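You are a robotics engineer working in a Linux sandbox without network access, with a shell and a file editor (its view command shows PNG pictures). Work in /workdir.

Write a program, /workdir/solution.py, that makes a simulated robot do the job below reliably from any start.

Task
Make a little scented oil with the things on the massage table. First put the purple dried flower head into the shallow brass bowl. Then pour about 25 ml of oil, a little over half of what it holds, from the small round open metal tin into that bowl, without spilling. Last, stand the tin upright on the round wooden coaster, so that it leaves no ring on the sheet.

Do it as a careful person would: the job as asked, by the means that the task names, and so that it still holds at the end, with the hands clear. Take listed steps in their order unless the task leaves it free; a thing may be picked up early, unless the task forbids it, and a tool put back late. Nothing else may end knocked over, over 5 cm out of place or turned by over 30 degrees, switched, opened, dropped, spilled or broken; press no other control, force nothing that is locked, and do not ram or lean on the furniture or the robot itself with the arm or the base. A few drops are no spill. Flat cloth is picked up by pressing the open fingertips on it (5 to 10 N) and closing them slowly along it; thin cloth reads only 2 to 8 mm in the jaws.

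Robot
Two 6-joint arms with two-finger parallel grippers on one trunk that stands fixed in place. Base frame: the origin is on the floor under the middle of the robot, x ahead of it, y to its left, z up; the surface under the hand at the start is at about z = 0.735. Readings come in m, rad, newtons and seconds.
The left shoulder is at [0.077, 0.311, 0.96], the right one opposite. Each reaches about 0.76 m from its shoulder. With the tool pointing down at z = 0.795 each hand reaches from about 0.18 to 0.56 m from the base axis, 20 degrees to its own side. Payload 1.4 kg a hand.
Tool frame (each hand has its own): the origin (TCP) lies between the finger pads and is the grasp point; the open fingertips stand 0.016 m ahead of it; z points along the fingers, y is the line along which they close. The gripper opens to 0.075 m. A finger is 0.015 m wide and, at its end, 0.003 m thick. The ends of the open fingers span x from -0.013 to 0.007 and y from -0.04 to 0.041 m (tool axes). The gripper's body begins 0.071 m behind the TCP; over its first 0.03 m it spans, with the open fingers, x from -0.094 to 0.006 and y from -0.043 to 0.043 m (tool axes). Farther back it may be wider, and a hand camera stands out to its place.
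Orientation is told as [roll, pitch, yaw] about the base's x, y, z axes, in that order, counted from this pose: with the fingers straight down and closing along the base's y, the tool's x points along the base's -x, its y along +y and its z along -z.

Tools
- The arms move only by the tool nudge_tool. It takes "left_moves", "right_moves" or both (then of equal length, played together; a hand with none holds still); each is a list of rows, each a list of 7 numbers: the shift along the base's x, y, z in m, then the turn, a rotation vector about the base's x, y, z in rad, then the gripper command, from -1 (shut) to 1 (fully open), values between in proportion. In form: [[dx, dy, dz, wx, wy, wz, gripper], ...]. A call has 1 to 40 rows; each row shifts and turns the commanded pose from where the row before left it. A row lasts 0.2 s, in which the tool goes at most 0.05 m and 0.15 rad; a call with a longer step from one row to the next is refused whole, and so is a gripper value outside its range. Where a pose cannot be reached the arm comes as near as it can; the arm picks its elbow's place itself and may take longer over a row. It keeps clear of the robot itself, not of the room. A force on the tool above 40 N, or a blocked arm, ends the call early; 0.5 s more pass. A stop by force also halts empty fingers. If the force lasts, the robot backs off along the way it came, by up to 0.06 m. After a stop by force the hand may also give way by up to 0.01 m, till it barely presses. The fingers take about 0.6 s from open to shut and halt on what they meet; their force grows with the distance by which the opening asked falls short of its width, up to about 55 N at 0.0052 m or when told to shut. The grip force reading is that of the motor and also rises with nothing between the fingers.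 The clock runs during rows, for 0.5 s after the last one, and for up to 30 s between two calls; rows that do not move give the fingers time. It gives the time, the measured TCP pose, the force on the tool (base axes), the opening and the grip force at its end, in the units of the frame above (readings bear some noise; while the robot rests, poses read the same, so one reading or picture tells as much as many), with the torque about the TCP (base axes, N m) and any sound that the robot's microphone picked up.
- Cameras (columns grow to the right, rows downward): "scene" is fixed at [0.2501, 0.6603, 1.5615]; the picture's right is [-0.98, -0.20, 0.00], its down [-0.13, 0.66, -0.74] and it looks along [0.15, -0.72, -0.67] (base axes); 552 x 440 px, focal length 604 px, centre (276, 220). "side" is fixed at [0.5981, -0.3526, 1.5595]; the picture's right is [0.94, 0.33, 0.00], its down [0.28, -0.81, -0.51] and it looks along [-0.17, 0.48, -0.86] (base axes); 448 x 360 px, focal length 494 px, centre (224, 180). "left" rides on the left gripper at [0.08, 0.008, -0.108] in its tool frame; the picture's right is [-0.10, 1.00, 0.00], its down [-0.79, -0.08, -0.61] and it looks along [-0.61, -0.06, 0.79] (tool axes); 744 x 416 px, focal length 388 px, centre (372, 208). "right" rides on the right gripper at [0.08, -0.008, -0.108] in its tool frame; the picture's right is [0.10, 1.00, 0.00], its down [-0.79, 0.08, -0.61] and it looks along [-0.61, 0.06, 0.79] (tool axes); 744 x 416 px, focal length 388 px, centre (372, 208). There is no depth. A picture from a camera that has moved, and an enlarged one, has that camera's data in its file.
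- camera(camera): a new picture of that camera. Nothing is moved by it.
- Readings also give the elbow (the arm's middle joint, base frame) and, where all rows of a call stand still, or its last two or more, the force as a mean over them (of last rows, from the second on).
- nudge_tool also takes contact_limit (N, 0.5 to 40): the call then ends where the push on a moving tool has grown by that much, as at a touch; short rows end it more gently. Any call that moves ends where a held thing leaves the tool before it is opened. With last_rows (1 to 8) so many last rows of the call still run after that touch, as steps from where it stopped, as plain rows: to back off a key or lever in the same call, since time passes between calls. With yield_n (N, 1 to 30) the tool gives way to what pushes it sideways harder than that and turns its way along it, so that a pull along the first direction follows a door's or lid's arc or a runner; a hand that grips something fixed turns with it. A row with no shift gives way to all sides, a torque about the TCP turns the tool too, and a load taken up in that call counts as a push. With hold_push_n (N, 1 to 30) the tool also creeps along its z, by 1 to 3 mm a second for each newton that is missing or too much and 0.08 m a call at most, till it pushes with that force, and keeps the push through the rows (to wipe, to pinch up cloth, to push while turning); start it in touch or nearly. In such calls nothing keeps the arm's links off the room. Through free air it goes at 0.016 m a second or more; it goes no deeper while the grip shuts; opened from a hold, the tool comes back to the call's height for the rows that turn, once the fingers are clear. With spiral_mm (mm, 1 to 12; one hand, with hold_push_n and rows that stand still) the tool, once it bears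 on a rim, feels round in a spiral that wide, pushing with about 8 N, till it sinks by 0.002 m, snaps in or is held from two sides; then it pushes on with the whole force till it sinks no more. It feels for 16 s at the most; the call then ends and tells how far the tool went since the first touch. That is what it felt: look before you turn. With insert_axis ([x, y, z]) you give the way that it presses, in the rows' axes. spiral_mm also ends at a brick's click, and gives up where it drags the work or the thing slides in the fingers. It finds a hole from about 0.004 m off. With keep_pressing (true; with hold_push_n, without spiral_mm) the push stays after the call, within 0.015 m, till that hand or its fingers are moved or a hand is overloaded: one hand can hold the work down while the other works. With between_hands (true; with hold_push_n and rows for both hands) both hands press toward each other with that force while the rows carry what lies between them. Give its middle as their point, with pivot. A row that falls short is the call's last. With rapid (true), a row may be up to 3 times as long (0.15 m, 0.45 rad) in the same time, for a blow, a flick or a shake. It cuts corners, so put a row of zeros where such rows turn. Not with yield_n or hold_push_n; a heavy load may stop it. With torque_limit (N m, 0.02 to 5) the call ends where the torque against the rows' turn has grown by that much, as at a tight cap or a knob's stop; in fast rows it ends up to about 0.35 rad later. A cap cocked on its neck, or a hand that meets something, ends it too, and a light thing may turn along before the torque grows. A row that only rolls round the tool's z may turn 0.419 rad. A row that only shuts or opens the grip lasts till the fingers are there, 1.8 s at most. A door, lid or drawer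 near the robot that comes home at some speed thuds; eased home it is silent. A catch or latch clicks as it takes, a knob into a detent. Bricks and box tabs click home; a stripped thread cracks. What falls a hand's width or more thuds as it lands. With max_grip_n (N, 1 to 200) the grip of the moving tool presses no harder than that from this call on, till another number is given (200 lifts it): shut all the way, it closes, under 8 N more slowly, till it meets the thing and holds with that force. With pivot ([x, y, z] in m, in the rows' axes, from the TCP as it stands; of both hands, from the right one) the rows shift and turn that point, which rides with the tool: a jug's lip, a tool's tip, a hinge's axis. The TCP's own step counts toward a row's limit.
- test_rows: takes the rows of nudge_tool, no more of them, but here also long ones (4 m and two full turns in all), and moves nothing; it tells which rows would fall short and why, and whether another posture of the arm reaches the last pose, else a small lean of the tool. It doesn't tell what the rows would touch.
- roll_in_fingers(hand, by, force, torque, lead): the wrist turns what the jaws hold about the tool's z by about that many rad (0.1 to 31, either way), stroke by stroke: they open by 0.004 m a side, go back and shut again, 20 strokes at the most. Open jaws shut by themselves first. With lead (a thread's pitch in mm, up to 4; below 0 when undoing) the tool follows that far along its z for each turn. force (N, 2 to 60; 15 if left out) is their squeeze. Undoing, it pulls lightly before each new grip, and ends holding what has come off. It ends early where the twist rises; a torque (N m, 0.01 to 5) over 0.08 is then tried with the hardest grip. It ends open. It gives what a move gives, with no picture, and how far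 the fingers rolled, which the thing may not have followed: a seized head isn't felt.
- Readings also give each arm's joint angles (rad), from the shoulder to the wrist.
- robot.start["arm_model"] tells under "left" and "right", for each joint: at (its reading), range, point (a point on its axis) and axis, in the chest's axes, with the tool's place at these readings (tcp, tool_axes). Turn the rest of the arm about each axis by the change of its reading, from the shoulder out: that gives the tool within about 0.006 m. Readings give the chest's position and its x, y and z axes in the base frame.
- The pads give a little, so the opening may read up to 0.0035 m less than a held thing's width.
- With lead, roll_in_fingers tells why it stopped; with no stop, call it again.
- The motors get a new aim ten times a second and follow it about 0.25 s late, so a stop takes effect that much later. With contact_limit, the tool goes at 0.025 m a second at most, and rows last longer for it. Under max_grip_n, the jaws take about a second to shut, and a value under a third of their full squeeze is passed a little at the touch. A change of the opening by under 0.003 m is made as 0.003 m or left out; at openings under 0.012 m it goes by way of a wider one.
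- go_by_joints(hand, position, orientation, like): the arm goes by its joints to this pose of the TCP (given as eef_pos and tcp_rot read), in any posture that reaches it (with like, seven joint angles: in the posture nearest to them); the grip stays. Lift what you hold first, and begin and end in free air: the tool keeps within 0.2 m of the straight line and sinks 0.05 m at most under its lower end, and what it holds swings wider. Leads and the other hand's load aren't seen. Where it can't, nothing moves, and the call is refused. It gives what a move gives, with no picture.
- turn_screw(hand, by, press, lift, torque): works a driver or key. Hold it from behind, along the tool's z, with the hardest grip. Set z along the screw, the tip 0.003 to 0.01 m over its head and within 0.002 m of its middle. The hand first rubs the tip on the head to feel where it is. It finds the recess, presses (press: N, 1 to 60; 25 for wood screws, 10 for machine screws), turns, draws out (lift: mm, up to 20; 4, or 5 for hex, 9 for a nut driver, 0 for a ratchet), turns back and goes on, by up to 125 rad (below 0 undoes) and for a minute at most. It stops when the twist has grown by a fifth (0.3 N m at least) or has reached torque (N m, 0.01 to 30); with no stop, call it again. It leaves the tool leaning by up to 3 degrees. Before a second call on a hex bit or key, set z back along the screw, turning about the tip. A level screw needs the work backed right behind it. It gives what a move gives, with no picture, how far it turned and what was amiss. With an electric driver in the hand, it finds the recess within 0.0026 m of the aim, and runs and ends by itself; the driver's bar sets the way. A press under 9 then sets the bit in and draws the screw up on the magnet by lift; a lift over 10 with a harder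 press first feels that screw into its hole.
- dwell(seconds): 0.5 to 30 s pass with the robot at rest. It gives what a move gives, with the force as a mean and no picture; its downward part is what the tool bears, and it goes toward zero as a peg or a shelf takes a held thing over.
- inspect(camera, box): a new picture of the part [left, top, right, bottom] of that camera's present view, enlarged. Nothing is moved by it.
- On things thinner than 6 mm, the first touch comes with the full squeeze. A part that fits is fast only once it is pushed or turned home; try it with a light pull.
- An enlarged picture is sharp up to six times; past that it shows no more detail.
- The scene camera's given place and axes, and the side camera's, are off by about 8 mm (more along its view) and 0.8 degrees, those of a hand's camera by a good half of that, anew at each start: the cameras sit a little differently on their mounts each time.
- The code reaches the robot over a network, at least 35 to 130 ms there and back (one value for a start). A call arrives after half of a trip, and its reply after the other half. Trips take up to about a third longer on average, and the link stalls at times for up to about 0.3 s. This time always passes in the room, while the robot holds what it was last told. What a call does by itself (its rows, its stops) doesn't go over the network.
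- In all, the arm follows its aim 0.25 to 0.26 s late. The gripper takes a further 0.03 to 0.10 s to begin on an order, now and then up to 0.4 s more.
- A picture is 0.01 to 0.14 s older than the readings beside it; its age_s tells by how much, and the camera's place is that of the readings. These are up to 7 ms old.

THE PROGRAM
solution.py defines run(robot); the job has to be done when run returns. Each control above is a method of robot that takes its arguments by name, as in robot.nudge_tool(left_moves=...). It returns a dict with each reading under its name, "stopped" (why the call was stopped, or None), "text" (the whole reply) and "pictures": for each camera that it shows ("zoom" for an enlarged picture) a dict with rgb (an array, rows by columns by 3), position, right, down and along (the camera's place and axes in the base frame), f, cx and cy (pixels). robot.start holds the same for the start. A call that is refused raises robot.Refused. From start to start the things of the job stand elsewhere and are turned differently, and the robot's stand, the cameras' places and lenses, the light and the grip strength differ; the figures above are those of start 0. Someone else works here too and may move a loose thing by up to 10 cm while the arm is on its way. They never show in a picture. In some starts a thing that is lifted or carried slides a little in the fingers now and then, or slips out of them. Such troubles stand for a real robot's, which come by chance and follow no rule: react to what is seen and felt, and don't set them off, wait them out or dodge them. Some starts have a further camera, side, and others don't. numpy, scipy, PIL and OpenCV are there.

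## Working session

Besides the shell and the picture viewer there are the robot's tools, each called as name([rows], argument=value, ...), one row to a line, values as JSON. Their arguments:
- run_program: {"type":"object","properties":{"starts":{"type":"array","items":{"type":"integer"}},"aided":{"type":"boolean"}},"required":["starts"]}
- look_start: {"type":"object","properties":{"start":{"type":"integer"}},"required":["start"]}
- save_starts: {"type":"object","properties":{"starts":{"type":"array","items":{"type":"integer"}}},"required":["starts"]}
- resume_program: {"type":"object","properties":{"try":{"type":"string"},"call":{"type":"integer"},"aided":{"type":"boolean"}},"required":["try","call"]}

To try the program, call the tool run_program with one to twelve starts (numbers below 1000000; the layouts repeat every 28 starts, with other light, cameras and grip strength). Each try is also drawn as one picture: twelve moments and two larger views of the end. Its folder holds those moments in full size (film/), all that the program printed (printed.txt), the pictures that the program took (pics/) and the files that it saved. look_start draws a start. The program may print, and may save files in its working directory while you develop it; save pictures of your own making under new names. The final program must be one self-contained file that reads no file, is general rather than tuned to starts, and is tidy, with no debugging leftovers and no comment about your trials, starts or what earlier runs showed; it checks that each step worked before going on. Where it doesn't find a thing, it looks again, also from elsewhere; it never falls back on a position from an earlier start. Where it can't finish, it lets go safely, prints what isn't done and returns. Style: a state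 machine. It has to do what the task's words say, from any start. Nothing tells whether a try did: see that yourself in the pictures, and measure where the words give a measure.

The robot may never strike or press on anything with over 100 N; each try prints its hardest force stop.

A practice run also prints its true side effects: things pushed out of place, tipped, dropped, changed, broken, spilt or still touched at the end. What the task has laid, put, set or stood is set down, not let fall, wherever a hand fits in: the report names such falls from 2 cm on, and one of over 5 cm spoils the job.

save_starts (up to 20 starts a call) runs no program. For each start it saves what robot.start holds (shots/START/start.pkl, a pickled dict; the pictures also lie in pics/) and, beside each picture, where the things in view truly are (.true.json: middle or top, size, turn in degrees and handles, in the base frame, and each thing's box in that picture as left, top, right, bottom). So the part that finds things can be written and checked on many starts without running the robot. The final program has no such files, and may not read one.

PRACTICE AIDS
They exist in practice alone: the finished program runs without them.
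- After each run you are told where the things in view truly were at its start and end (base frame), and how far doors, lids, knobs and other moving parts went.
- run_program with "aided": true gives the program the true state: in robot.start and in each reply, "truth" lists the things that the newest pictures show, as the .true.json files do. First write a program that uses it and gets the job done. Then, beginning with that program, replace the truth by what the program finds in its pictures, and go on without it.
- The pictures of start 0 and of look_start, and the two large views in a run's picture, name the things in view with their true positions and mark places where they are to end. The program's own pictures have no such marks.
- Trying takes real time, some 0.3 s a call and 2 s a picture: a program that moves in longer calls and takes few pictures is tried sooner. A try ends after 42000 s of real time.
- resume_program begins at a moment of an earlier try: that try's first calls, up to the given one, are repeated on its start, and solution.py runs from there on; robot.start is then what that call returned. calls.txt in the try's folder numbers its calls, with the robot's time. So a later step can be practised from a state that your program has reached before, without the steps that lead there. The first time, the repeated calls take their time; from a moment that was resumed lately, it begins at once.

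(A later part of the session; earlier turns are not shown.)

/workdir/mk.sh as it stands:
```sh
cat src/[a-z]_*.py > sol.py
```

```bash
cd /workdir && sh mk.sh && cat sol.py dev.py > solution.py && wc -l src/*.py dev.py && cat dev.py && cat t7.py
```

```text
  205 src/a_geom.py
  202 src/b_vision.py
  116 src/c_tin.py
  195 src/d_world.py
  186 src/e_plan.py
  220 src/f_arm.py
  163 src/g_eyes.py
  339 src/h_job.py
   52 dev.py
 1678 total


# ======== DEV
import pickle,time,traceback
NAMES={'dried flower head':'flower','singing bowl':'bowl','empty balm tin':'tin','wooden coaster':'coaster','howlite stone':'stone'}
class Spy:
    def __init__(s,r): s.r=r;s.start=r.start;s.Refused=r.Refused;s.T={};s.t=0;s.n=0;s.note(r.start)
    def note(s,x): s.T.update({NAMES[t['name']]:t for t in x.get('truth',[]) if t['name'] in NAMES});s.t=x.get('time',s.t)
    def __getattr__(s,n):
        def f(**k):
            s.n+=1;x=getattr(s.r,n)(**k);s.note(x)
            odd={k:v for k,v in x.items() if k not in s.start and 'mean force' not in k and 'allow a turn' not in k and k!='taken' and 'times;' not in k}
            if odd or x.get('stopped'): P('   ODD',odd,x.get('stopped'))
            return x
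        return f
def run(robot):
    global P
    np.set_printoptions(precision=1,suppress=True,linewidth=250)
    R=Spy(robot);out=open('dev.txt','w');P=lambda *a:print(f'{R.n:3} {R.t:5.0f}',*a,file=out,flush=True);X=lambda k:np.array(R.T[k]['centre'])
    def wrap(cls,name,after=None,before=None):
        f=getattr(cls,name);f=getattr(f,'orig',f)
        def g(self,*a,**k):
            if before: before(self,*a)
            try: r=f(self,*a,**k)
            except Setback as e:
                if before: P('SETBACK',name,e)
                raise
            if after: after(self,r,*a)
            return r
        g.__name__=name;g.orig=f;setattr(cls,name,g)
    for n in 'take_stock pick_flower put_flower check_flower pick_tin pour stand_tin check_tin set_aside withdraw'.split(): wrap(Job,n,before=lambda s,n=n:P('==',n))
    def looked(e,v,*a):
        W=e.world;s=' '.join(f"{k[0] if k not in v.seen else k[0].upper()}{((W.place(k)-X(k))*1e3 if k in R.T else W.place(k)*1e3)[:2]}" for k in NEEDED if W.knows(k))
        P('look',v.camera,s,f'z{(W.sheet_z-.735)*1e3:.1f}',(e.arms[v.camera].pose()[0]*1e3).round() if v.camera in HANDS else '',np.array(e.oil_readings[-1:]) if 'tin' in v.seen else '','MISSING %s'%v.missing if v.missing else '')
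    wrap(Eyes,'look',looked)
    def held(e,ml,v,*a):
        arm=e.arms[v.camera];p,A=arm.pose();h=arm.hold;c=p+A@(h.middle-.013*h.axis)
        P('   hold',h.middle*1e3,np.degrees([np.arctan2(-h.axis[0],-h.axis[2]),h.axis[1]]),'tilt',round(np.degrees(angle_between(A@h.axis,UP)),1),'ml',len(e.oil_readings),np.array(e.oil_readings[-1:]),'ov',round(pad_overlap(h)*1e3),(R.T['tin']['tilt'],(c-X('tin'))*1e3) if R.T else '',arm.opening,arm.readings[arm.hand+'_grip_force'])
    wrap(Eyes,'held_tin',held)
    wrap(Arm,'squeeze',lambda a,r,f:P('   squeeze',f,a.opening,a.readings[a.hand+'_grip_force']))
    wrap(Arm,'grip_force',lambda a,r:P('   pinch',a.opening,round(r,2)))
    wrap(Planner,'detour',lambda p,r,*a:P('   DETOUR',r[0]*1e3))
    wrap(Arm,'touch_down',lambda a,r,g:P('   down',a.pose()[0]*1e3,a.aim()[0]*1e3,a.readings[a.hand+'_contact_force']))
    wrap(Arm,'follow',lambda a,r,t,f:len(t)==1 and P('   res',round(a.pose()[0][2]*1e3,1),round(a.aim()[0][2]*1e3,1),a.push))
    wrap(Planner,'pour_from',lambda p,r,*a:P('   way',r and np.array([r.cost,r.yaw-p.linkage.azimuth(p.lip()),r.toward-r.yaw])))
    job=Job(R)
    try:
        EXPERIMENT(job,R) if 'EXPERIMENT' in globals() else job.run()
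    except Exception: P(traceback.format_exc());print(traceback.format_exc()[-600:])
    W=job.world
    for h in HANDS: P(h,'feet',W.state[W.feet[h]]*1e3,'off',W.state[W.offsets[h]]*1e3,'mount',W.state[W.mounts[h]]*1e3)
    P('ml',job.first_ml,job.tin_ml,np.degrees(job.last_tilt),np.degrees(job.extra_tilt))
# planner on layouts with one thing moved, before or after the grasp
from sol import *
import pickle,json,time,sys
from t1 import NAMES
TILT=np.radians(52.5)
def desc(pl,k,r):
    a=(heading(r.axes)-pl.linkage.azimuth(pl.world.place(k))+np.pi)%(2*np.pi)-np.pi
    return f'{k[:2]} c{r.cost:.1f} a{a:+.1f} l{np.arccos(-r.axes[2,2]):.2f}'
def load(s):
    d=pickle.load(open(f'shots/{s}/start.pkl','rb'));T={}
    for c in d['pictures']:
        for t in json.load(open(f'shots/{s}/pics/000_{c}.true.json'))['things']: T[NAMES.get(t['name'],t['name'])]=np.array(t['centre'])
    return d,T
def world(d,T,kinds):
    W=World({h:Linkage(h,d) for h in HANDS},d['pictures'])
    for k in kinds: W.expect(k,T[k])
    if 'stone' in T: W.stones.append(T['stone'])
    return W
def plan(d,T):
    W=world(d,T,NEEDED);G={h:Planner(W,h).grasp('flower',TILT) for h in HANDS};hf=min(G,key=lambda h:G[h].cost);pl=Planner(W,hf);gf=G[hf];rf=pl.flower_release()
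    o=f"{hf[0]} {desc(pl,'flower',gf)} {desc(pl,'bowl',rf)} {pl.way_is_free((T['flower']+gf.offset,gf.axes),(T['bowl']+rf.offset,rf.axes))}| "
    W=world(d,T,NEEDED[:3]);G={h:Planner(W,h).grasp('tin',TILT) for h in HANDS};h=min(G,key=lambda h:G[h].cost);pl=Planner(W,h);g=G[h];o+=f"{h[0]} {desc(pl,'tin',g)}"
    hold=Rim((.013*UP-g.offset)@g.axes,UP@g.axes);W.forget('tin');po=pl.pour_from((T['tin']+g.offset,g.axes),hold,TILT);rl=pl.tin_release(hold,'coaster')
    o+=f" pour {po and round(po.cost,1)} {desc(pl,'coaster',rl)} {po and pl.way_is_free(pouring_pose(hold,pl.lip(),po.yaw,po.toward,0),(T['coaster']+rl.offset,rl.axes))}"
    return o,max(gf.cost,g.cost),h,hold
if __name__=='__main__':
  rng=np.random.default_rng(int(sys.argv[1]));n=bad=0
  for s in range(int(sys.argv[1])%2,18,2):
    d,T0=load(s);o,c,h,hold=plan(d,T0);print(s,o,flush=True)
    for k in NEEDED*2:
        while 1:
            p=T0[k]+rng.uniform(.05,.1)*level_vector(rng.uniform(0,6.3))
            if p[0]>.22+SHAPES[k].radius and min(np.hypot(p[0]-.06,abs(p[1])-.3),9)<.73 and all(level_distance(p,T0[j])>SHAPES[k].radius+SHAPES[j].radius+.015 for j in SHAPES if j!=k and j in T0): break
        T=dict(T0);T[k]=p;o,c,_,_=plan(d,T);late=Planner(world(d,T,('bowl','coaster')),h).later_cost(hold,TILT);n+=1
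        if c>20 or late>20 or 'False' in o or 'None' in o: bad+=1;print('   ',k,p[:2].round(2),o,'late',round(late,1),flush=True)
  print(n,bad)
```

```bash
cd /workdir && cat src/a_geom.py src/b_vision.py
```

```text
"""Scented oil: flower head into the brass bowl, 25 ml of oil after it, tin onto the coaster.

The arms' readings are a few degrees off, more than an open tin forgives, so every picture
also refines a model of those errors, and all poses below are true poses in the base frame.
"""
import copy
from collections import namedtuple
from contextlib import suppress
from itertools import combinations

import cv2
import numpy as np
from scipy.spatial.transform import Rotation

POUR_ML = 25.0
SHEET_Z = 0.735
TRAVEL_HEIGHT = 0.1
ROW_SECONDS = 0.2
FULL_OPENING = 0.075
HANDS = ("left", "right")
UP = np.array([0.0, 0.0, 1.0])

TIN_OUTER, TIN_INNER, TIN_FOOT = 0.02983, 0.02685, 0.029
TIN_HEIGHT, TIN_DEPTH = 0.026, 0.0235
MENISCUS = 0.0015
MOST_TILT = np.radians(70)
BOWL_FLOOR = 0.004
FLOWER_STIFFNESS = 1350.0
STAND_FRONT, STAND_TOP = 0.165, 0.865

# A round thing: its extent, the height of its reference point over the sheet, the outline of
# its coloured part as (radius, height) about that point, and how uncertain that outline is.
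Shape = namedtuple("Shape", "radius height middle outline roughness")
SHAPES = {
    "flower": Shape(0.013, 0.020, 0.010,
                    ((.005, -.0102), (.010, -.0075), (.0126, -.003),
                     (.0126, .003), (.010, .0075), (.005, .0102)), 0.0008),
    "bowl": Shape(0.060, 0.052, 0.026,
                  ((.036, -.026), (.050, -.020), (.0562, -.010),
                   (.0594, .004), (.0592, .016), (.0565, .026)), 0.0006),
    "coaster": Shape(0.031, 0.018, 0.009, ((.0306, -.008), (.0306, .0088)), 0.0005),
    "tin": Shape(0.030, TIN_HEIGHT, TIN_HEIGHT / 2, ((.025, .011),), 0.003),
    "stone": Shape(0.021, 0.022, 0.011, ((.010, -.008), (.017, .0), (.010, .010)), 0.003),
}
NEEDED = ("tin", "bowl", "coaster", "flower")


# ---------------------------------------------------------------- geometry

FINGERS_DOWN = np.diag([-1.0, 1.0, -1.0])


def unit(v):
    return v / np.linalg.norm(v, axis=-1, keepdims=True)


def turn(vector):
    """Rotation matrices for rotation vectors."""
    vector = np.asarray(vector, float)
    return Rotation.from_rotvec(vector.reshape(-1, 3)).as_matrix().reshape(vector.shape + (3,))


def turn_about(axis, angle):
    return turn(np.multiply.outer(angle, np.eye(3)[axis]))


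def turn_vector(matrix):
    return Rotation.from_matrix(matrix).as_rotvec()


def apply(matrix, vector):
    return (matrix @ np.asarray(vector, float)[..., None])[..., 0]


def angle_between(a, b):
    return np.arctan2(np.linalg.norm(np.cross(a, b), axis=-1), np.sum(a * b, axis=-1))


def aligning(a, b):
    """The least rotation that takes the unit vector a to b."""
    return turn(np.cross(a, b) / np.sinc(angle_between(a, b) / np.pi)[..., None])


def level_distance(a, b):
    return np.linalg.norm((a - b)[..., :2], axis=-1)


def level_vector(yaw):
    return np.stack([np.cos(yaw), np.sin(yaw), np.zeros_like(yaw)], axis=-1)


def tool_axes(yaw, lean):
    """Jaws level, fingers leaning out of the vertical toward the heading yaw."""
    return turn_about(2, yaw) @ turn_about(1, -np.asarray(lean)) @ FINGERS_DOWN


def heading(axes):
    return np.arctan2(-axes[..., 0, 1], axes[..., 1, 1])


def grid(*values):
    return [g.ravel() for g in np.meshgrid(*values, indexing="ij")]


class Linkage:
    """Closed-form kinematics of one arm; angles count as on the right arm."""

    AXES = ((2, 1), (1, 1), (1, 1), (1, 1), (0, -1), (2, -1))
    ZERO = np.array([0, 0, np.pi / 2, np.pi / 2, np.pi / 2, 0])
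    LINKS = np.array([[.02, 0, 0], [0, 0, .264], [.245, 0, .06], [0, 0, -.074], [0, 0, 0],
                      [-.044, 0, -.1663]])
    STRETCHED = np.arctan2(.06, .245)
    LEAST_BEND = 0.28
    LOW = np.array([-2.58, -1.53, STRETCHED + 0.2, -1.53, 0.04, -2.05])
    HIGH = np.array([2.58, 2.05, 3.05, 1.52, 3.10, 2.05])
    MASSES = np.array([0, 1.0, 0.9, 0.45, 0, 1.1])

    def __init__(self, hand, start):
        self.mirror = 1 if hand == "right" else -1
        foot = start["arm_model"][hand]["point"][0]
        self.base = np.array(start["chest position"]) + [foot[0], foot[1], 0]

    def mirrored(self, q):
        """Angles as this arm reads them turned into those used here, or the other way round."""
        signs = np.array([self.mirror, 1, 1, 1, self.mirror, self.mirror])
        return self.ZERO + signs * (q - self.ZERO)

    def azimuth(self, point):
        return np.arctan2(point[..., 1] - self.base[1], point[..., 0] - self.base[0])

    def forward(self, q):
        """TCP, tool axes, and the point and axis of every joint."""
        point, frame, points, axes = self.base, np.eye(3), [], []
        for (axis, sign), angle, link in zip(self.AXES, q - self.ZERO, self.LINKS):
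            points.append(point)
            axes.append(sign * frame[:, axis])
            frame = frame @ turn_about(axis, sign * angle)
            point = point + frame @ link
        return point, frame @ FINGERS_DOWN, np.array(points), np.array(axes)

    def inverse(self, tcp, axes):
        """Joint angles for tool poses; the arm falls short rather than stretch out fully."""
        frame = axes @ FINGERS_DOWN
        wrist = tcp - apply(frame, self.LINKS[5])
        yaw = self.azimuth(wrist)
        back = turn_about(2, -yaw)
        m, w = back @ frame, apply(back, wrist - self.base) - self.LINKS[0]
        pitch = np.arctan2(m[..., 0, 2], m[..., 2, 2])
        w = w - apply(turn_about(1, pitch), self.LINKS[3])
        upper, fore = np.linalg.norm(self.LINKS[1:3], axis=1)
        cosine = (np.sum(w * w, axis=-1) - upper ** 2 - fore ** 2) / (2 * upper * fore)
        bend = np.arccos(np.clip(cosine, -1, np.cos(self.LEAST_BEND)))
        shoulder = (np.arctan2(w[..., 0], w[..., 2])
                    - np.arctan2(fore * np.sin(bend), upper + fore * np.cos(bend)))
        elbow = bend + self.STRETCHED
        return np.stack([yaw, shoulder, elbow, pitch - shoulder - elbow + np.pi,
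                         np.pi / 2 + np.arcsin(np.clip(m[..., 1, 2], -1, 1)),
                         -np.arctan2(m[..., 1, 0], m[..., 1, 1])], axis=-1)

    def margin(self, tcp, axes):
        """How far the nearest joint is from its end, in rad; zero or less is out of reach."""
        q = self.inverse(tcp, axes)
        return np.minimum(np.minimum(q - self.LOW, self.HIGH - q).min(axis=-1),
                          q[..., 2] - self.STRETCHED - self.LEAST_BEND)

    def swing(self, origin, goal, shares):
        """Poses on a swing round the shoulder; a tilt that both ends share is kept throughout."""
        def polar(tcp, axes):
            azimuth, yaw = self.azimuth(tcp), heading(axes)
            aside = (yaw - azimuth + np.pi) % (2 * np.pi) - np.pi
            radius = level_distance(tcp, self.base)
            return np.array([radius, azimuth, tcp[2], azimuth + aside]), turn_about(2, -yaw) @ axes

        (first, tilt), (last, last_tilt) = polar(*origin), polar(*goal)
        radius, azimuth, z, yaw = (first + np.outer(shares, last - first)).T
        tcp = self.base + radius[:, None] * level_vector(azimuth)
        tcp[:, 2] = z
        tipping = turn(np.outer(shares, turn_vector(last_tilt @ tilt.T)))
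        return tcp, turn_about(2, yaw) @ tipping @ tilt

    def gravity_torque(self, q):
        tcp, _, points, axes = self.forward(q)
        centres = (points + np.vstack([points[1:], tcp])) / 2
        moments = [self.MASSES[j:] @ (centres[j:] - points[j]) for j in range(6)]
        return np.sum(np.cross(moments, -9.81 * UP) * axes, axis=1)


def finger_points(opening, side):
    """Points on the edges of one wedge-shaped finger, in the tool frame."""
    s, back, outer = grid(np.linspace(0, 1, 7), (0, 1), (0, 1))
    return np.stack([0.007 - back * (0.012 + 0.03 * s + 0.04 * s ** 3),
                     side * (opening / 2 + outer * (0.003 + 0.03 * s)),
                     0.016 - 0.08 * s], axis=1)


def hand_parts(opening):
    """The convex parts of a hand as point sets in the tool frame."""
    boxes = [((-.094, -.044, .006), (-.05, 0, .05), (-.064, -.1)),
             ((-.11, -.015), (-.035, .035), (-.1, -.24)),
             ((.0, .025, .05, .075), (-.012, .012), (-.112, -.128)),
             ((.075, .099), (-.02, 0, .02), (-.106, -.126))]
    return ([finger_points(opening, side) for side in (-1, 1)]
            + [np.stack(grid(*box), axis=1) for box in boxes])


# ---------------------------------------------------------------- pictures

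CLOSE_VIEW = 0.3

Blob = namedtuple("Blob", "hull place fullness")


class View:
    """One picture. place and axes are the best estimate of where its camera truly was."""

    def __init__(self, camera, picture, joints=None):
        self.camera, self.joints = camera, joints
        self.f = picture["f"]
        self.centre = np.array([picture["cx"], picture["cy"]]) - 0.5
        self.size = np.array(picture["rgb"].shape[1::-1])
        u, _, v = np.linalg.svd(np.stack([picture[k] for k in ("right", "down", "along")], 1))
        self.place = self.read_place = np.array(picture["position"], float)
        self.axes = self.read_axes = u @ v
        self.hidden = np.zeros(picture["rgb"].shape[:2], np.uint8)
        self.slope, self.seen, self.missing = None, set(), set()
        self.colour = self._against_sheet(picture["rgb"])

    def _against_sheet(self, rgb):
        """Log redness, yellowness and lightness, each counted from those of the sheet."""
        r, g, b = cv2.split(np.log(cv2.GaussianBlur(rgb.astype(np.float32), (0, 0), 0.8) + 4))
        colour = cv2.merge([r - g, g - b, g])
        pixels = np.stack(grid(np.arange(0, self.size[0], 4), np.arange(0, self.size[1], 4)), 1)
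        samples = colour[pixels[:, 1], pixels[:, 0]]
        pale = (np.abs(samples[:, :2] - 0.06) < 0.17).all(axis=1)
        near = np.linalg.norm((self.on_plane(pixels, SHEET_Z)[:, :2] - [.5, 0]) / [.35, .7], axis=1)
        for chosen in (pale & (near < 1) & (samples[:, 2] > 4.3), pale):
            if chosen.sum() > 200:
                samples = samples[chosen]
                break
        lit = samples[:, 2] > np.percentile(samples[:, 2], 90) - 0.45
        return colour - np.median(samples[lit], axis=0)

    def pixel(self, local):
        return self.centre + self.f * local[..., :2] / np.maximum(local[..., 2:], 1e-3)

    def local(self, points):
        return (points - self.place) @ self.axes

    def project(self, points):
        return self.pixel(self.local(points))

    def on_plane(self, pixels, z):
        flat = (pixels - self.centre) / self.f
        rays = np.concatenate([flat, np.ones_like(flat[..., :1])], axis=-1) @ self.axes.T
        return self.place + rays * (z - self.place[2]) / np.minimum(rays[..., 2:], -1e-3)

    def shows(self, pixels, border=2):
        """Whether pixels lie in the picture and are not covered by the robot."""
        inside = ((pixels >= border) & (pixels < self.size - 1 - border)).all(axis=-1)
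        return inside & (sample(self.hidden, pixels) == 0)

    def hide(self, points):
        local = self.local(points)
        local = local[local[:, 2] > 0.02]
        if len(local) > 2:
            cv2.fillConvexPoly(self.hidden, cv2.convexHull(self.pixel(local).astype(np.int32)), 1)


def sample(image, pixels):
    """Image values at pixels given in an array of any shape."""
    flat = pixels.reshape(-1, 2).astype(np.float32)
    rows = np.resize(flat, (len(flat) // 1024 + 1, 1024, 2))
    values = cv2.remap(image, rows, None, cv2.INTER_LINEAR, borderMode=cv2.BORDER_REPLICATE)
    return values.reshape((-1,) + image.shape[2:])[:len(flat)].reshape(
        pixels.shape[:-1] + image.shape[2:])


def coloured_like(kind, colour):
    red, yellow, light = np.moveaxis(colour, -1, 0)
    if kind == "flower":
        return (red - yellow > 0.2) & (yellow < -0.04) & (red > 0.04)
    if kind == "coaster":
        return (red - 0.45 * yellow > 0.045) & (red + yellow > 0.17) & (red - yellow < 0.13)
    if kind == "bowl":
        return (yellow > 0.13) & (red - 0.45 * yellow < 0.02)
    if kind == "tin":
        return (yellow - red > 0.16) & (red - 0.45 * yellow < -0.04)
    if kind == "stone":
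        return (red + 0.06 * light < -0.035) & (light > -0.2) & (yellow < 0.02)
    return (np.abs(red) < 0.12) & (np.abs(yellow) < 0.12) & (light > -0.7)


def outline_points(kind):
    around = level_vector(np.linspace(0, 2 * np.pi, 24, endpoint=False))
    return np.vstack([radius * around + height * UP for radius, height in SHAPES[kind].outline])


def hull_area(pixels):
    return cv2.contourArea(cv2.convexHull(pixels.astype(np.float32)))


def colour_mask(view, kind):
    mask = coloured_like(kind, view.colour).astype(np.uint8)
    return cv2.morphologyEx(mask, cv2.MORPH_OPEN, np.ones((3, 3), np.uint8))


def patches(view, kind):
    """Convex outlines of the compact patches that have the thing's colour."""
    contours, _ = cv2.findContours(colour_mask(view, kind), cv2.RETR_LIST, cv2.CHAIN_APPROX_SIMPLE)
    return [cv2.convexHull(c)[:, 0].astype(float) for c in contours
            if -cv2.contourArea(c, oriented=True) > max(20, 0.6 * hull_area(c))]


def find_blobs(view, kind, z):
    """Patches with the thing's colour and size that lie on the sheet, the best one first."""
    shape, model, blobs = SHAPES[kind], outline_points(kind), []
    rise = model[:, 2].mean()
    for hull in patches(view, kind):
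        place = view.on_plane((hull.min(axis=0) + hull.max(axis=0)) / 2, z + rise) - rise * UP
        if not (0.12 < place[0] < 0.9 and abs(place[1]) < 0.75):
            continue
        expected = view.project(place + model)
        fullness = hull_area(hull) / max(hull_area(expected), 1)
        length = np.max(np.ptp(hull, axis=0) / np.ptp(expected, axis=0))
        around = view.project(place + model * (shape.radius + 0.02) / model[:, 0].max())
        around = cv2.convexHull(around.astype(np.float32))[:, 0]
        around = around[view.shows(around)]
        if (0.35 < fullness < 1.6 and length < 1.45 and len(around) > 7
                and coloured_like("sheet", sample(view.colour, around)).mean() > 0.5):
            blobs.append(Blob(hull, place, fullness))
    return sorted(blobs, key=lambda blob: abs(np.log(blob.fullness)))


def patch_about(view, kind, place):
    """The convex outline of all that has the thing's colour about the place where it should be."""
    model = outline_points(kind)
    local = view.local(place + model + 0.012 * unit(model))
    if local[:, 2].min() < 0.02:
        return None
    region = np.zeros_like(view.hidden)
    cv2.fillConvexPoly(region, cv2.convexHull(view.pixel(local).astype(np.int32)), 1)
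    pixels = cv2.findNonZero(colour_mask(view, kind) & region)
    return None if pixels is None or len(pixels) < 30 else cv2.convexHull(pixels)[:, 0].astype(float)


def is_missing(view, kind, place):
    """Whether bare sheet shows over much of the place where a thing should be."""
    outline = view.project(place + outline_points(kind))
    far = view.camera in HANDS and np.linalg.norm(place - view.place) > CLOSE_VIEW
    if far or hull_area(outline) < 0.15 * np.ptp(outline, axis=0).max() ** 2:
        return False
    middle = outline.mean(axis=0)
    inside, around = [sample(view.colour, pixels)[view.shows(pixels)] for pixels in
                      middle + np.multiply.outer([(0.4, 0.6, 0.8), (1.5, 1.8, 2.1)], outline - middle)]
    if min(len(inside), len(around)) < 0.6 * len(outline):
        return False
    light = inside[:, 2] > np.median(around[:, 2]) - 0.3
    return np.mean(light & coloured_like("sheet", inside) & ~coloured_like(kind, inside)) > 0.5


def fit_outline(view, kind, hull, guess):
    """A thing's middle in camera axes, with its covariance, from the free tangents of its patch."""
    directions = level_vector(np.linspace(0, 2 * np.pi, 48, endpoint=False))[:, :2]
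    reach = directions @ hull.T
    touch = hull[reach.argmax(axis=1)]
    behind = sample(view.colour, touch + 4 * directions)
    free = coloured_like("sheet", behind) & view.shows(touch + directions)
    if free.sum() < 18:
        return None
    offsets = (reach.max(axis=1) + 0.3 - directions @ view.centre) / view.f
    normals = unit(np.column_stack([directions, -offsets]))[free]
    support = (normals @ (outline_points(kind) @ view.axes).T).max(axis=1)
    start = view.local(guess)
    noise = np.hypot(SHAPES[kind].roughness, 0.7 * start[2] / view.f)
    design = np.column_stack([normals, np.ones(len(normals))]) / noise
    misses = -(normals @ start + support) / noise
    prior = np.diag(1 / np.array([0.1, 0.1, 0.1, noise]) ** 2)
    weights = np.ones(len(normals))
    for scale in (8, 4, 2, 1.5, 1.5, 1.5):
        covariance = np.linalg.inv(design.T * (weights / 6) @ design + prior)
        step = covariance @ design.T @ (weights / 6 * misses)
        weights = 1 / (1 + ((misses - design @ step) / scale) ** 2) ** 2
    if (weights > 0.3).sum() < max(16, 0.65 * len(weights)):
        return None
    return start + step[:3], covariance[:3, :3]


def find_fingertips(lightest, expected):
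    """Pixels of the two open fingertips in the lightest of several pictures of a hand camera."""
    tips = []
    for column, row in expected.astype(int):
        left, top = column - 70, row - 70
        part = cv2.resize(np.exp(lightest[top:top + 140, left:left + 140]), None, fx=4, fy=4,
                          interpolation=cv2.INTER_CUBIC)
        dark = part < (np.percentile(part, 2) + np.percentile(part, 60)) / 2
        count, labels, stats, _ = cv2.connectedComponentsWithStats(dark.astype(np.uint8))
        rooted = [i for i in range(1, count) if stats[i, 1] > 0 and (labels[-1] == i).any()]
        if not rooted:
            return None
        finger = max(rooted, key=lambda i: stats[i, 4])
        end = stats[finger, 1]
        across = np.nonzero(labels[end:end + 16] == finger)[1].mean() + 0.5
        tips.append([left + across / 4 - 0.5, top + end / 4 - 0.5])
    span = np.diff(tips, axis=0)[0] - np.diff(expected, axis=0)[0]
    return np.array(tips) if abs(span[0]) < 60 and abs(span[1]) < 10 else None
```

```bash
cd /workdir && cat src/c_tin.py src/d_world.py src/e_plan.py
```

```text
# ---------------------------------------------------------------- the tin and its oil

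# The middle and the axis of the tin's rim, in the axes of a camera or of the tool that holds it.
Rim = namedtuple("Rim", "middle axis")


def oil_kept(tilt):
    """The most oil, in ml, that the tin keeps at a tilt."""
    x = TIN_INNER * np.linspace(-1, 1, 400)
    depth = np.maximum(TIN_DEPTH - (TIN_INNER - x) * np.tan(tilt), 0)
    return 2e6 * np.sum(depth * np.sqrt(TIN_INNER ** 2 - x ** 2)) * (x[1] - x[0])


def tilt_keeping(ml):
    tilts = np.linspace(MOST_TILT, 0, 120)
    return np.interp(ml, [oil_kept(tilt) for tilt in tilts], tilts)


def tin_points(rim):
    ring = TIN_OUTER * level_vector(np.linspace(0, 2 * np.pi, 20)) @ aligning(-UP, rim.axis).T
    return rim.middle + np.vstack([ring, ring - TIN_HEIGHT * rim.axis])


def rim_directions(middle, axis, angles):
    """Unit vectors in the plane of the rim; angle 0 points away from the camera."""
    away = unit(middle - (middle @ axis) * axis)
    return np.outer(np.cos(angles), away) + np.outer(np.sin(angles), np.cross(axis, away))


def tin_edges(middle, axis):
    """Points on the tin's visible edges about the rim's middle, their outward directions in the
    picture, and which of them are on the rim's inner edge, where the inside is the darker."""
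    around = rim_directions(middle, axis, (np.arange(60) + 0.5) * np.pi / 30)
    near = around[around @ middle < -TIN_OUTER - 0.01]
    inner, outer = (around, around) if unit(middle) @ axis < -0.06 else (around[:0], near)
    grazing = np.arccos(-TIN_OUTER / max(np.linalg.norm(np.cross(middle, axis)), TIN_OUTER))
    flanks = rim_directions(middle, axis, np.tile([grazing, -grazing], 8))
    points = np.vstack([TIN_INNER * inner, TIN_OUTER * outer, TIN_FOOT * near - TIN_HEIGHT * axis,
                        TIN_OUTER * flanks - np.outer(np.linspace(0.003, 0.02, 16), axis)])
    tangents = np.vstack([np.cross(axis, np.vstack([inner, outer, near])), np.tile(axis, (16, 1))])
    normals = np.cross(middle + points, tangents)
    return points, unit(normals[:, :2]), np.arange(len(points)) < len(inner)


class RimFinder:
    """Fits the tin's edges to one picture, starting from a guess of its rim in camera axes."""

    def __init__(self, view, guess):
        self.view, self.guess = view, guess
        self.millimetre = 0.001 * view.f / guess.middle[2]
        self.blur = max(0.8, 0.22 * self.millimetre)
        light = cv2.GaussianBlur(view.colour[..., 2], (0, 0), self.blur)
        self.slopes = cv2.merge([cv2.Sobel(light, cv2.CV_32F, *order, scale=self.blur / 8)
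                                 for order in ((1, 0), (0, 1))])

    def find(self, reach, tips=(0.0,)):
        """The rim within reach of the guess and about one of these angles off it, or None."""
        middle, axis = self.guess
        along, distance = unit(middle), np.linalg.norm(middle)
        across = unit(np.cross(along, axis))
        aside = np.arange(-reach, reach, max(0.0009, distance / self.view.f))
        shifts = np.stack(grid(aside, aside, distance * np.linspace(-0.06, 0.06, 5)), axis=1)
        middles = middle + shifts @ [across, np.cross(along, across), along]
        fits = [self._refine(*self._best_of(middles, turn(tip * across) @ axis)) for tip in tips]
        _, support, rim = max(fits, key=lambda fit: fit[0])
        return rim if support > 0.4 else None

    def _strength(self, pixels, normals, inner):
        slope = np.sum(sample(self.slopes, pixels) * normals, axis=-1) * self.view.shows(pixels)
        return np.where(inner, np.maximum(slope, -0.3 * slope), 0.7 * np.abs(slope))

    def _scores(self, middles, axis):
        points, normals, inner = tin_edges(self.guess.middle, axis)
        edge = self._strength(self.view.pixel(middles[..., None, :] + points), normals, inner)
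        return np.mean(edge / (edge + 0.03), axis=-1)

    def _best_of(self, middles, axis):
        return Rim(middles[self._scores(middles, axis).argmax()], axis)

    def _refine(self, middle, axis):
        """The fit's score, the share of the rim's inner edge that was found, and the rim."""
        prior = np.diag(np.repeat([0.03, 0.1], 3) ** -2.0) * (2 * self.blur) ** 2
        for reach in np.array([1.5, 1.5, 1.2, 1.0, 0.8, 0.8, 0.6, 0.6]) * max(self.millimetre, 2):
            points, normals, inner = tin_edges(middle, axis)
            local, steps = middle + points, np.linspace(-reach, reach, 41)
            pixels = self.view.pixel(local) + steps[:, None, None] * normals
            edge = self._strength(pixels, normals, inner)
            misses, peaks = steps[edge.argmax(axis=0)], edge.max(axis=0)
            weights = peaks ** 2 / (peaks ** 2 + 0.015 ** 2) * (1 - (misses / reach) ** 2) ** 2
            depth = -np.sum(normals * local[:, :2], axis=1) / local[:, 2]
            along = np.column_stack([normals, depth]) * self.view.f / local[:, 2:]
            design = np.hstack([along, np.cross(points, along)])
            drift = np.append(np.zeros(3), np.cross(axis, self.guess.axis))
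            step = np.linalg.solve(design.T * weights @ design + prior,
                                   design.T @ (weights * misses) + prior @ drift)
            middle, axis = middle + step[:3], turn(step[3:]) @ axis
        support = weights[inner].mean() if inner.any() else weights.mean()
        return self._scores(middle, axis), support, Rim(middle, axis)


def gauge_oil(view, rim, up):
    """The oil in the tin in ml, by where it meets the far wall; None if that is not seen."""
    depths, width = np.arange(0.0005, TIN_DEPTH + 0.001, 0.0001), 12
    around = TIN_INNER * rim_directions(rim.middle, rim.axis, np.linspace(-0.8, 0.8, 60))
    sunk = depths[:, None] + around @ up / (rim.axis @ up)
    wall = rim.middle + around - sunk[..., None] * rim.axis
    entry = wall * (rim.middle @ rim.axis) / (wall @ rim.axis)[..., None]
    seen = ((np.linalg.norm(entry - rim.middle, axis=-1) < TIN_INNER - 0.0004) & (sunk > 0.0005)
            & view.shows(view.pixel(wall)))
    seen = seen[width:] & seen[:-width]
    oily = sample(view.colour, view.pixel(wall)) @ [-1.5, 1.0, -0.3]
    steps = np.sum(seen * (oily[width:] - oily[:-width]), axis=1) / np.maximum(seen.sum(1), 20)
    height = TIN_DEPTH - MENISCUS - depths[steps.argmax() + width // 2]
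    return 1e6 * np.pi * TIN_INNER ** 2 * height if steps.max() > 0.12 else None


# ---------------------------------------------------------------- what is where

# Where a thing stands: its x and y among the unknowns, and its height over the sheet.
Spot = namedtuple("Spot", "slot height")
# A thing's place in camera axes; for the tin also the direction of the vertical.
Sighting = namedtuple("Sighting", "view spot local covariance up")
FINGERTIPS = np.array([[0.006, -0.0395, 0.0155], [0.006, 0.0395, 0.0155]])


def cross_matrix(v):
    return np.cross(np.eye(3), v)


class World:
    """Least-squares estimate of the things' places and of the errors of arms and cameras."""

    def __init__(self, linkages, cameras):
        self.linkages = linkages
        self.prior, self.spread, self.state = np.zeros(0), np.zeros(0), np.zeros(0)
        self.covariance = np.zeros((0, 0))
        self.sheet = self._unknowns([0.003], [SHEET_Z])
        self.feet = {h: self._unknowns([.004, .004, .004, .012, .012, .004]) for h in HANDS}
        self.offsets = {h: self._unknowns([.01, .01, .015, .04, .035, .05]) for h in HANDS}
        self.sag = {h: self._unknowns([1e-4, .0008, .001, .004, .006, .01],
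                                      [0, .0008, .0005, .005, .005, .005]) for h in HANDS}
        self.mounts = {c: self._unknowns((0.55 if c in HANDS else 1.0)
                                         * np.array([.008, .008, .016, .012, .012, .012]))
                       for c in cameras}
        self.spots, self.sightings, self.fingertips, self.stones = {}, [], {}, []

    def _unknowns(self, spread, mean=0.0):
        slot = slice(len(self.state), len(self.state) + len(spread))
        mean = np.zeros(len(spread)) + mean
        self.prior, self.state = np.append(self.prior, mean), np.append(self.state, mean)
        self.spread = np.append(self.spread, spread)
        self.covariance = np.pad(self.covariance, (0, len(mean)))
        self.covariance[slot, slot] = np.diag(np.square(spread))
        return slot

    @property
    def sheet_z(self):
        return self.state[self.sheet][0]

    def aloft(self, tcp):
        """Points raised, where need be, to the height at which hands travel."""
        return np.maximum(tcp, [-np.inf, -np.inf, self.sheet_z + TRAVEL_HEIGHT])

    def _position(self, spot):
        return np.append(self.state[spot.slot], self.sheet_z + spot.height)

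    def place(self, kind):
        return self._position(self.spots[kind])

    def knows(self, kind):
        return kind in self.spots

    def forget(self, kind):
        self.spots.pop(kind, None)

    def expect(self, kind, place):
        height = SHAPES[kind].middle
        if kind == "tin" and self.knows("coaster"):
            height += SHAPES["coaster"].height * (level_distance(place, self.place("coaster")) < 0.04)
        self.spots[kind] = Spot(self._unknowns([0.1, 0.1], place[:2]), height)

    def supposing(self, kind, place):
        """A copy of the world in which a thing stands at this place."""
        world = copy.copy(self)
        world.spots = dict(self.spots)
        world.expect(kind, place)
        return world

    def free_places(self, kind):
        """Places with room for a thing; they lie between things that were seen, so on the table."""
        seen = np.unique([self._position(sighting.spot) for sighting in self.sightings], axis=0)
        places = np.vstack([seen] + [np.linspace(*pair, 5)[1:-1] for pair in combinations(seen, 2)])
        gaps = [level_distance(places, self.place(name)) - SHAPES[name].radius for name in self.spots]
        gap = np.minimum(np.min(gaps, axis=0, initial=1), self.stone_distance(places) - 0.02)
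        return places[np.broadcast_to(gap > SHAPES[kind].radius + 0.015, len(places))]

    def stone_distance(self, points):
        """How far points are from the place where the white stone was seen most often."""
        if not self.stones:
            return np.inf
        stones = np.array(self.stones)
        votes = np.sum(level_distance(stones[:, None], stones) < 0.02, axis=1)
        return level_distance(points, stones[votes == votes.max()][-1])

    def _joint_error(self, hand, joints):
        torque = self.linkages[hand].gravity_torque(joints)
        return self.state[self.offsets[hand]] + self.state[self.sag[hand]] * torque

    def posture(self, hand, joints):
        """The true TCP, tool axes, joint points and joint axes that go with these readings."""
        linkage, foot = self.linkages[hand], self.state[self.feet[hand]]
        tcp, tool, points, hinges = linkage.forward(joints + self._joint_error(hand, joints))
        tilt = turn(foot[3:])
        shift = linkage.base + foot[:3] - tilt @ linkage.base
        return tilt @ tcp + shift, tilt @ tool, points @ tilt.T + shift, hinges @ tilt.T

    def joints_for(self, hand, tcp, axes):
        """The readings at which the tool truly has this pose."""
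        linkage, foot = self.linkages[hand], self.state[self.feet[hand]]
        back = turn(-foot[3:])
        joints = linkage.inverse(linkage.base + back @ (tcp - linkage.base - foot[:3]), back @ axes)
        return joints - self._joint_error(hand, joints)

    def camera_pose(self, camera, joints, place, axes):
        """True place and axes of a camera, and how its shift and turn vary with the unknowns."""
        slope = np.zeros((6, len(self.state)))
        if camera in HANDS:
            linkage = self.linkages[camera]
            read_tcp, read_tool, _, _ = linkage.forward(joints)
            tcp, tool, points, hinges = self.posture(camera, joints)
            place, axes = tcp + tool @ read_tool.T @ (place - read_tcp), tool @ read_tool.T @ axes
            motion = np.hstack([np.cross(hinges, place - points), hinges]).T
            slope[:, self.offsets[camera]] = motion
            slope[:, self.sag[camera]] = motion * linkage.gravity_torque(joints)
            slope[:, self.feet[camera]] = np.block([[np.eye(3), cross_matrix(points[0] - place)],
                                                    [np.zeros((3, 3)), np.eye(3)]])
        mount = self.state[self.mounts[camera]]
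        slope[:, self.mounts[camera]] = np.kron(np.eye(2), axes)
        return place + axes @ mount[:3], axes @ turn(mount[3:]), slope

    def correct(self, view):
        view.place, view.axes, view.slope = self.camera_pose(view.camera, view.joints,
                                                             view.read_place, view.read_axes)

    def sight_slope(self, view, spot):
        """How a thing's position in camera axes varies with the unknowns."""
        slope = cross_matrix(self._position(spot) - view.place) @ view.slope[3:] - view.slope[:3]
        slope[:2, spot.slot] += np.eye(2)
        slope[2, self.sheet] += 1
        return view.axes.T @ slope

    def worth_of(self, view, kinds):
        """How much sightings of these things in this view would tell."""
        if not kinds:
            return 0.0
        slope = np.vstack([self.sight_slope(view, self.spots[kind])[:2]
                           / (0.0005 + 0.003 * np.linalg.norm(self.place(kind) - view.place))
                           for kind in kinds])
        return np.linalg.slogdet(np.eye(len(slope)) + slope @ self.covariance @ slope.T)[1]

    def add(self, view, kind, local, covariance, up=None):
        """Takes in one sighting; a thing that is not where it was gets a new spot."""
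        play = np.hypot(0.0005, 0.0015 * local[2]) if view.camera in HANDS else 0.0004
        covariance = covariance + play ** 2 * np.eye(3)
        before = dict(self.spots)
        if kind not in before or self._surprise(view, kind, local, covariance) > 5:
            self.expect(kind, view.place + view.axes @ local)
            if self._surprise(view, kind, local, covariance) > 4:
                self.spots = before
                return False
        self.sightings.append(Sighting(view, self.spots[kind], local, covariance, up))
        self.solve()
        return True

    def _surprise(self, view, kind, local, covariance):
        self.correct(view)
        slope = self.sight_slope(view, self.spots[kind])
        miss = local - view.local(self.place(kind))
        return np.sqrt(miss @ np.linalg.solve(covariance + slope @ self.covariance @ slope.T, miss))

    def _equations(self):
        """Slope, miss and covariance of every measurement."""
        for view in {sighting.view for sighting in self.sightings}:
            self.correct(view)
        for view, spot, local, covariance, up in self.sightings:
            yield self.sight_slope(view, spot), local - view.local(self._position(spot)), covariance
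            if up is not None:
                yield (view.axes.T @ cross_matrix(UP) @ view.slope[3:], up - UP @ view.axes,
                       0.01 ** 2 * np.eye(3))
        for hand, tips in self.fingertips.items():
            mount = self.state[self.mounts[hand]]
            for nominal, seen in zip(*tips):
                tip = (nominal - mount[:3]) @ turn(mount[3:])
                flatten = np.column_stack([np.eye(2), -tip[:2] / tip[2]]) / tip[2]
                slope = np.zeros((2, len(self.state)))
                slope[:, self.mounts[hand]] = flatten @ np.hstack([-np.eye(3), cross_matrix(tip)])
                yield slope, seen - tip[:2] / tip[2], 0.002 ** 2 * np.eye(2)

    def solve(self):
        for tolerance in (100, 3):
            information = np.diag(self.spread ** -2)
            pull = information @ (self.prior - self.state)
            for slope, miss, covariance in self._equations():
                weight = np.linalg.inv(covariance)
                weight /= np.sqrt(1 + miss @ weight @ miss / tolerance ** 2)
                information += slope.T @ weight @ slope
                pull += slope.T @ weight @ miss
            self.covariance = np.linalg.inv(information)
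            self.state = self.state + self.covariance @ pull


# ---------------------------------------------------------------- choosing poses

ASIDES = np.linspace(-1.7, 1.7, 23)
FLOWER_OPENING = 0.048
LIP_HEIGHT = SHAPES["bowl"].height + 0.038
NEW_GRIP_COST = 100.0

# A way to work at a thing: its cost, the tool's axes, and the TCP as seen from the thing.
Reach = namedtuple("Reach", "cost axes offset")
# A way to pour: its cost, the hand's heading, and the heading toward which the tin tips.
Pour = namedtuple("Pour", "cost yaw toward")


def grasp_offset(axes, kind):
    """The TCP, from a thing's middle, that sets the pads on its axis with the tips just clear."""
    height = {"flower": 0.010, "tin": 0.016}[kind]
    tcp_height = 0.003 - (axes[..., 2, :] @ finger_points(0, 1).T).min(axis=-1, keepdims=True)
    across = -(0.002 + 0.004 * axes[..., 2, :1] * (kind == "flower")) * axes[..., 0]
    pad = across + axes[..., 2] * (height - tcp_height - across[..., 2:]) / axes[..., 2, 2:]
    return (height - SHAPES[kind].middle) * UP - pad


def pad_overlap(hold):
    """How far down the held tin's wall the pads reach."""
    return min((0.016 - hold.middle[2]) / -hold.axis[2],
               (0.007 - hold.middle[0]) / max(-hold.axis[0], 0.1))


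def level_axes(hold, yaw):
    """Tool axes with this heading that keep the held tin upright."""
    axes = tool_axes(yaw, np.arctan2(-hold.axis[0], -hold.axis[2]))
    return aligning(apply(axes, hold.axis), UP) @ axes


def pouring_pose(hold, lip, yaw, toward, tilt):
    """The tool's pose with the tin tipped about its lip."""
    outward = level_vector(toward)
    tipping = turn(tilt * np.cross(UP, outward))
    axes = tipping @ level_axes(hold, yaw)
    return lip - TIN_OUTER * apply(tipping, outward) - apply(axes, hold.middle), axes


def standing_pose(hold, foot, yaw, tilt):
    """The tool's pose with the tin on the point foot, tipped back on its heel for more reach."""
    heel = np.asarray(tilt)[..., None]
    back = TIN_OUTER + TIN_HEIGHT * np.sin(heel) - 0.005 * (heel > 0)
    lip = foot + TIN_HEIGHT * np.cos(heel) * UP - back * level_vector(yaw)
    return pouring_pose(hold, lip, yaw, yaw + np.pi, heel)


class Planner:
    """Picks for one arm the headings and leans that are well in reach and clear of everything."""

    def __init__(self, world, hand):
        self.world, self.linkage = world, world.linkages[hand]

    def clearance(self, tcp, axes, opening=FULL_OPENING, target=None):
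        """The least gap between the hand and the stand, the sheet or a thing other than target."""
        model = np.vstack(hand_parts(opening))
        points = tcp[..., None, :] + model @ np.swapaxes(axes, -1, -2)
        heights = points[..., 2] - self.world.sheet_z
        gaps = [np.maximum(points[..., 0] - STAND_FRONT, points[..., 2] - STAND_TOP) - 0.008,
                level_distance(points, self.linkage.base) - 0.075,
                np.where(model[:, 2] < -0.03, heights, 1)]
        for kind in filter(self.world.knows, NEEDED):
            beside = level_distance(points, self.world.place(kind)) - SHAPES[kind].radius
            over = heights - SHAPES[kind].height
            if kind != target:
                gaps.append(np.maximum(beside, over))
            elif kind == "bowl":
                gaps.append(np.maximum(np.abs(beside + 0.004) - 0.004, over))
        return np.min(gaps, axis=(0, -1))

    def cost(self, tcp, axes, opening=FULL_OPENING, target=None):
        margin, gap = self.linkage.margin(tcp, axes), self.clearance(tcp, axes, opening, target)
        cost = 2 * np.exp(-np.abs(margin) / 0.1) + 4 * np.exp(-np.abs(gap) / 0.008)
        return np.where((margin > 0.03) & (gap > 0.003), cost, np.inf)

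    def _best_reach(self, kind, asides, axes, offsets, opening, extra=0.0):
        tcp = self.world.place(kind) + offsets
        way_down = [tcp + share * (self.world.aloft(tcp) - tcp) for share in (0, 0.4, 1)]
        costs = np.max([self.cost(point, axes, opening, kind) for point in way_down], axis=0)
        costs += 0.3 * asides ** 2 + extra
        for side in (-1, 1):
            finger = tcp + side * (opening / 2 + 0.005) * axes[..., 1]
            costs += 3 * np.exp(-(self.world.stone_distance(finger) / 0.035) ** 2)
        best = costs.argmin()
        return Reach(costs[best], axes[best], offsets[best])

    def _yaws(self, kind, asides=ASIDES):
        return self.linkage.azimuth(self.world.place(kind)) + asides

    def grasp(self, kind, tilt):
        """The best grasp, with the cost of the steps after it; tilt is that of the pouring."""
        if kind == "flower":
            options = [(self.flower_grasp(), None)]
        else:
            options = map(self._tin_grasp, np.linspace(-0.24, 0.92, 30))
        return min((grasp._replace(cost=grasp.cost + self.later_cost(hold, tilt))
                    if np.isfinite(grasp.cost) else grasp for grasp, hold in options),
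                   key=lambda grasp: grasp.cost)

    def later_cost(self, hold, tilt):
        """The cost of the steps left for the flower, or for the tin in this hold."""
        if hold is None:
            return min(self.flower_release().cost, NEW_GRIP_COST)
        pouring = self.pours(hold, tilt)[0].cost if tilt else 0.0
        return min(pouring + self.tin_release(hold, "coaster").cost, NEW_GRIP_COST)

    def flower_grasp(self):
        asides, leans = grid(ASIDES, np.linspace(-0.3, 0.9, 17))
        axes = tool_axes(self._yaws("flower", asides), leans)
        return self._best_reach("flower", asides, axes, grasp_offset(axes, "flower"),
                                FLOWER_OPENING, 2 * (leans - 0.1) ** 2)

    def flower_release(self):
        asides, leans, shifts, gaps = grid(ASIDES[1::2], np.linspace(0, 1, 11), (0, 0.012, 0.024),
                                           (0.005, 0.014, 0.03))
        yaws = self._yaws("bowl", asides)
        axes = tool_axes(yaws, leans)
        heights = gaps + BOWL_FLOOR + SHAPES["flower"].middle - SHAPES["bowl"].middle
        offsets = shifts[:, None] * level_vector(yaws) + heights[:, None] * UP - 0.01 * axes[..., 2]
        return self._best_reach("bowl", asides, axes, offsets, FLOWER_OPENING,
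                                2 * (leans - 0.2) ** 2 + 80 * shifts + (gaps / 0.007) ** 2)

    def _tin_grasp(self, lean):
        axes = tool_axes(self._yaws("tin"), lean)
        grasp = self._best_reach("tin", ASIDES, axes, grasp_offset(axes, "tin"), FULL_OPENING,
                                 6 * (lean - 0.25) ** 2)
        return grasp, Rim((TIN_HEIGHT / 2 * UP - grasp.offset) @ grasp.axes, UP @ grasp.axes)

    def tin_release(self, hold, kind):
        """The best way to stand the tin on the coaster, or at the place given to the tin itself."""
        asides, tilts = grid(ASIDES, (0, 0.08, 0.16, 0.24, 0.32))
        offsets, axes = standing_pose(hold, self.footing(kind) - self.world.place(kind),
                                      self._yaws(kind, asides), tilts)
        return self._best_reach(kind, asides, axes, offsets, FULL_OPENING, 50 * tilts)

    def footing(self, kind):
        return self.world.place(kind) + SHAPES[kind].middle * (-UP if kind == "tin" else UP)

    def lip(self):
        return self.world.place("bowl") + (LIP_HEIGHT - SHAPES["bowl"].middle) * UP

    def pours(self, hold, tilt):
        """The ways to pour between the fingers, the best one first."""
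        asides, backward, skews = grid(ASIDES, (0, 1), (-0.6, -0.3, 0, 0.3, 0.6))
        yaws = self._yaws("bowl", asides)
        towards = yaws + np.pi * backward + skews
        costs = np.max([self.cost(*pouring_pose(hold, self.lip(), yaws, towards, share * tilt))
                        for share in (0, 0.55, 1.05)], axis=0)
        costs += 0.3 * asides ** 2 + 0.3 * backward + 2 * skews ** 2
        return sorted(map(Pour, costs, yaws, towards))

    def pour_from(self, origin, hold, tilt):
        """The best way to pour that the hand can get to from this pose, or None."""
        for way in self.pours(hold, tilt):
            goal = pouring_pose(hold, self.lip(), way.yaw, way.toward, 0)
            if np.isfinite(way.cost) and self.way_is_free(origin, goal):
                return way
        return None

    def way_is_free(self, origin, goal):
        ends = [(self.world.aloft(tcp), axes) for tcp, axes in (origin, goal)]
        return np.isfinite(self.cost(*self.linkage.swing(*ends, np.linspace(0.1, 0.9, 12)))).all()

    def detour(self, origin, goal):
        """The pose halfway between two others, moved to the easiest distance from the shoulder."""
        (tcp,), (axes,) = self.linkage.swing(origin, goal, [0.5])
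        tcps = tcp + np.outer(np.linspace(-0.12, 0.12, 9), level_vector(self.linkage.azimuth(tcp)))
        costs = self.cost(tcps, axes)
        return (tcps[costs.argmin()] if np.isfinite(costs).any() else tcp), axes

    def viewpoints(self, kind):
        """Easy poses, over everything on the sheet, that turn the hand's camera toward a thing."""
        place = self.world.place(kind)
        asides, leans, backs, sides, heights = grid(
            np.linspace(-1.2, 1.2, 7), (0, 0.25, 0.5), (0.02, 0.08, 0.14, 0.2), (-0.07, 0, 0.07),
            (0.005, 0.06))
        axes = tool_axes(self._yaws(kind, asides), leans)
        tcp = (self.world.aloft(place) - backs[:, None] * level_vector(heading(axes))
               + sides[:, None] * axes[..., 1] + heights[:, None] * UP)
        easy = (self.cost(tcp, axes) < 0.7) & (np.abs(tcp[:, 1]) < max(0.42, abs(place[1])))
        return tcp[easy], axes[easy]
```

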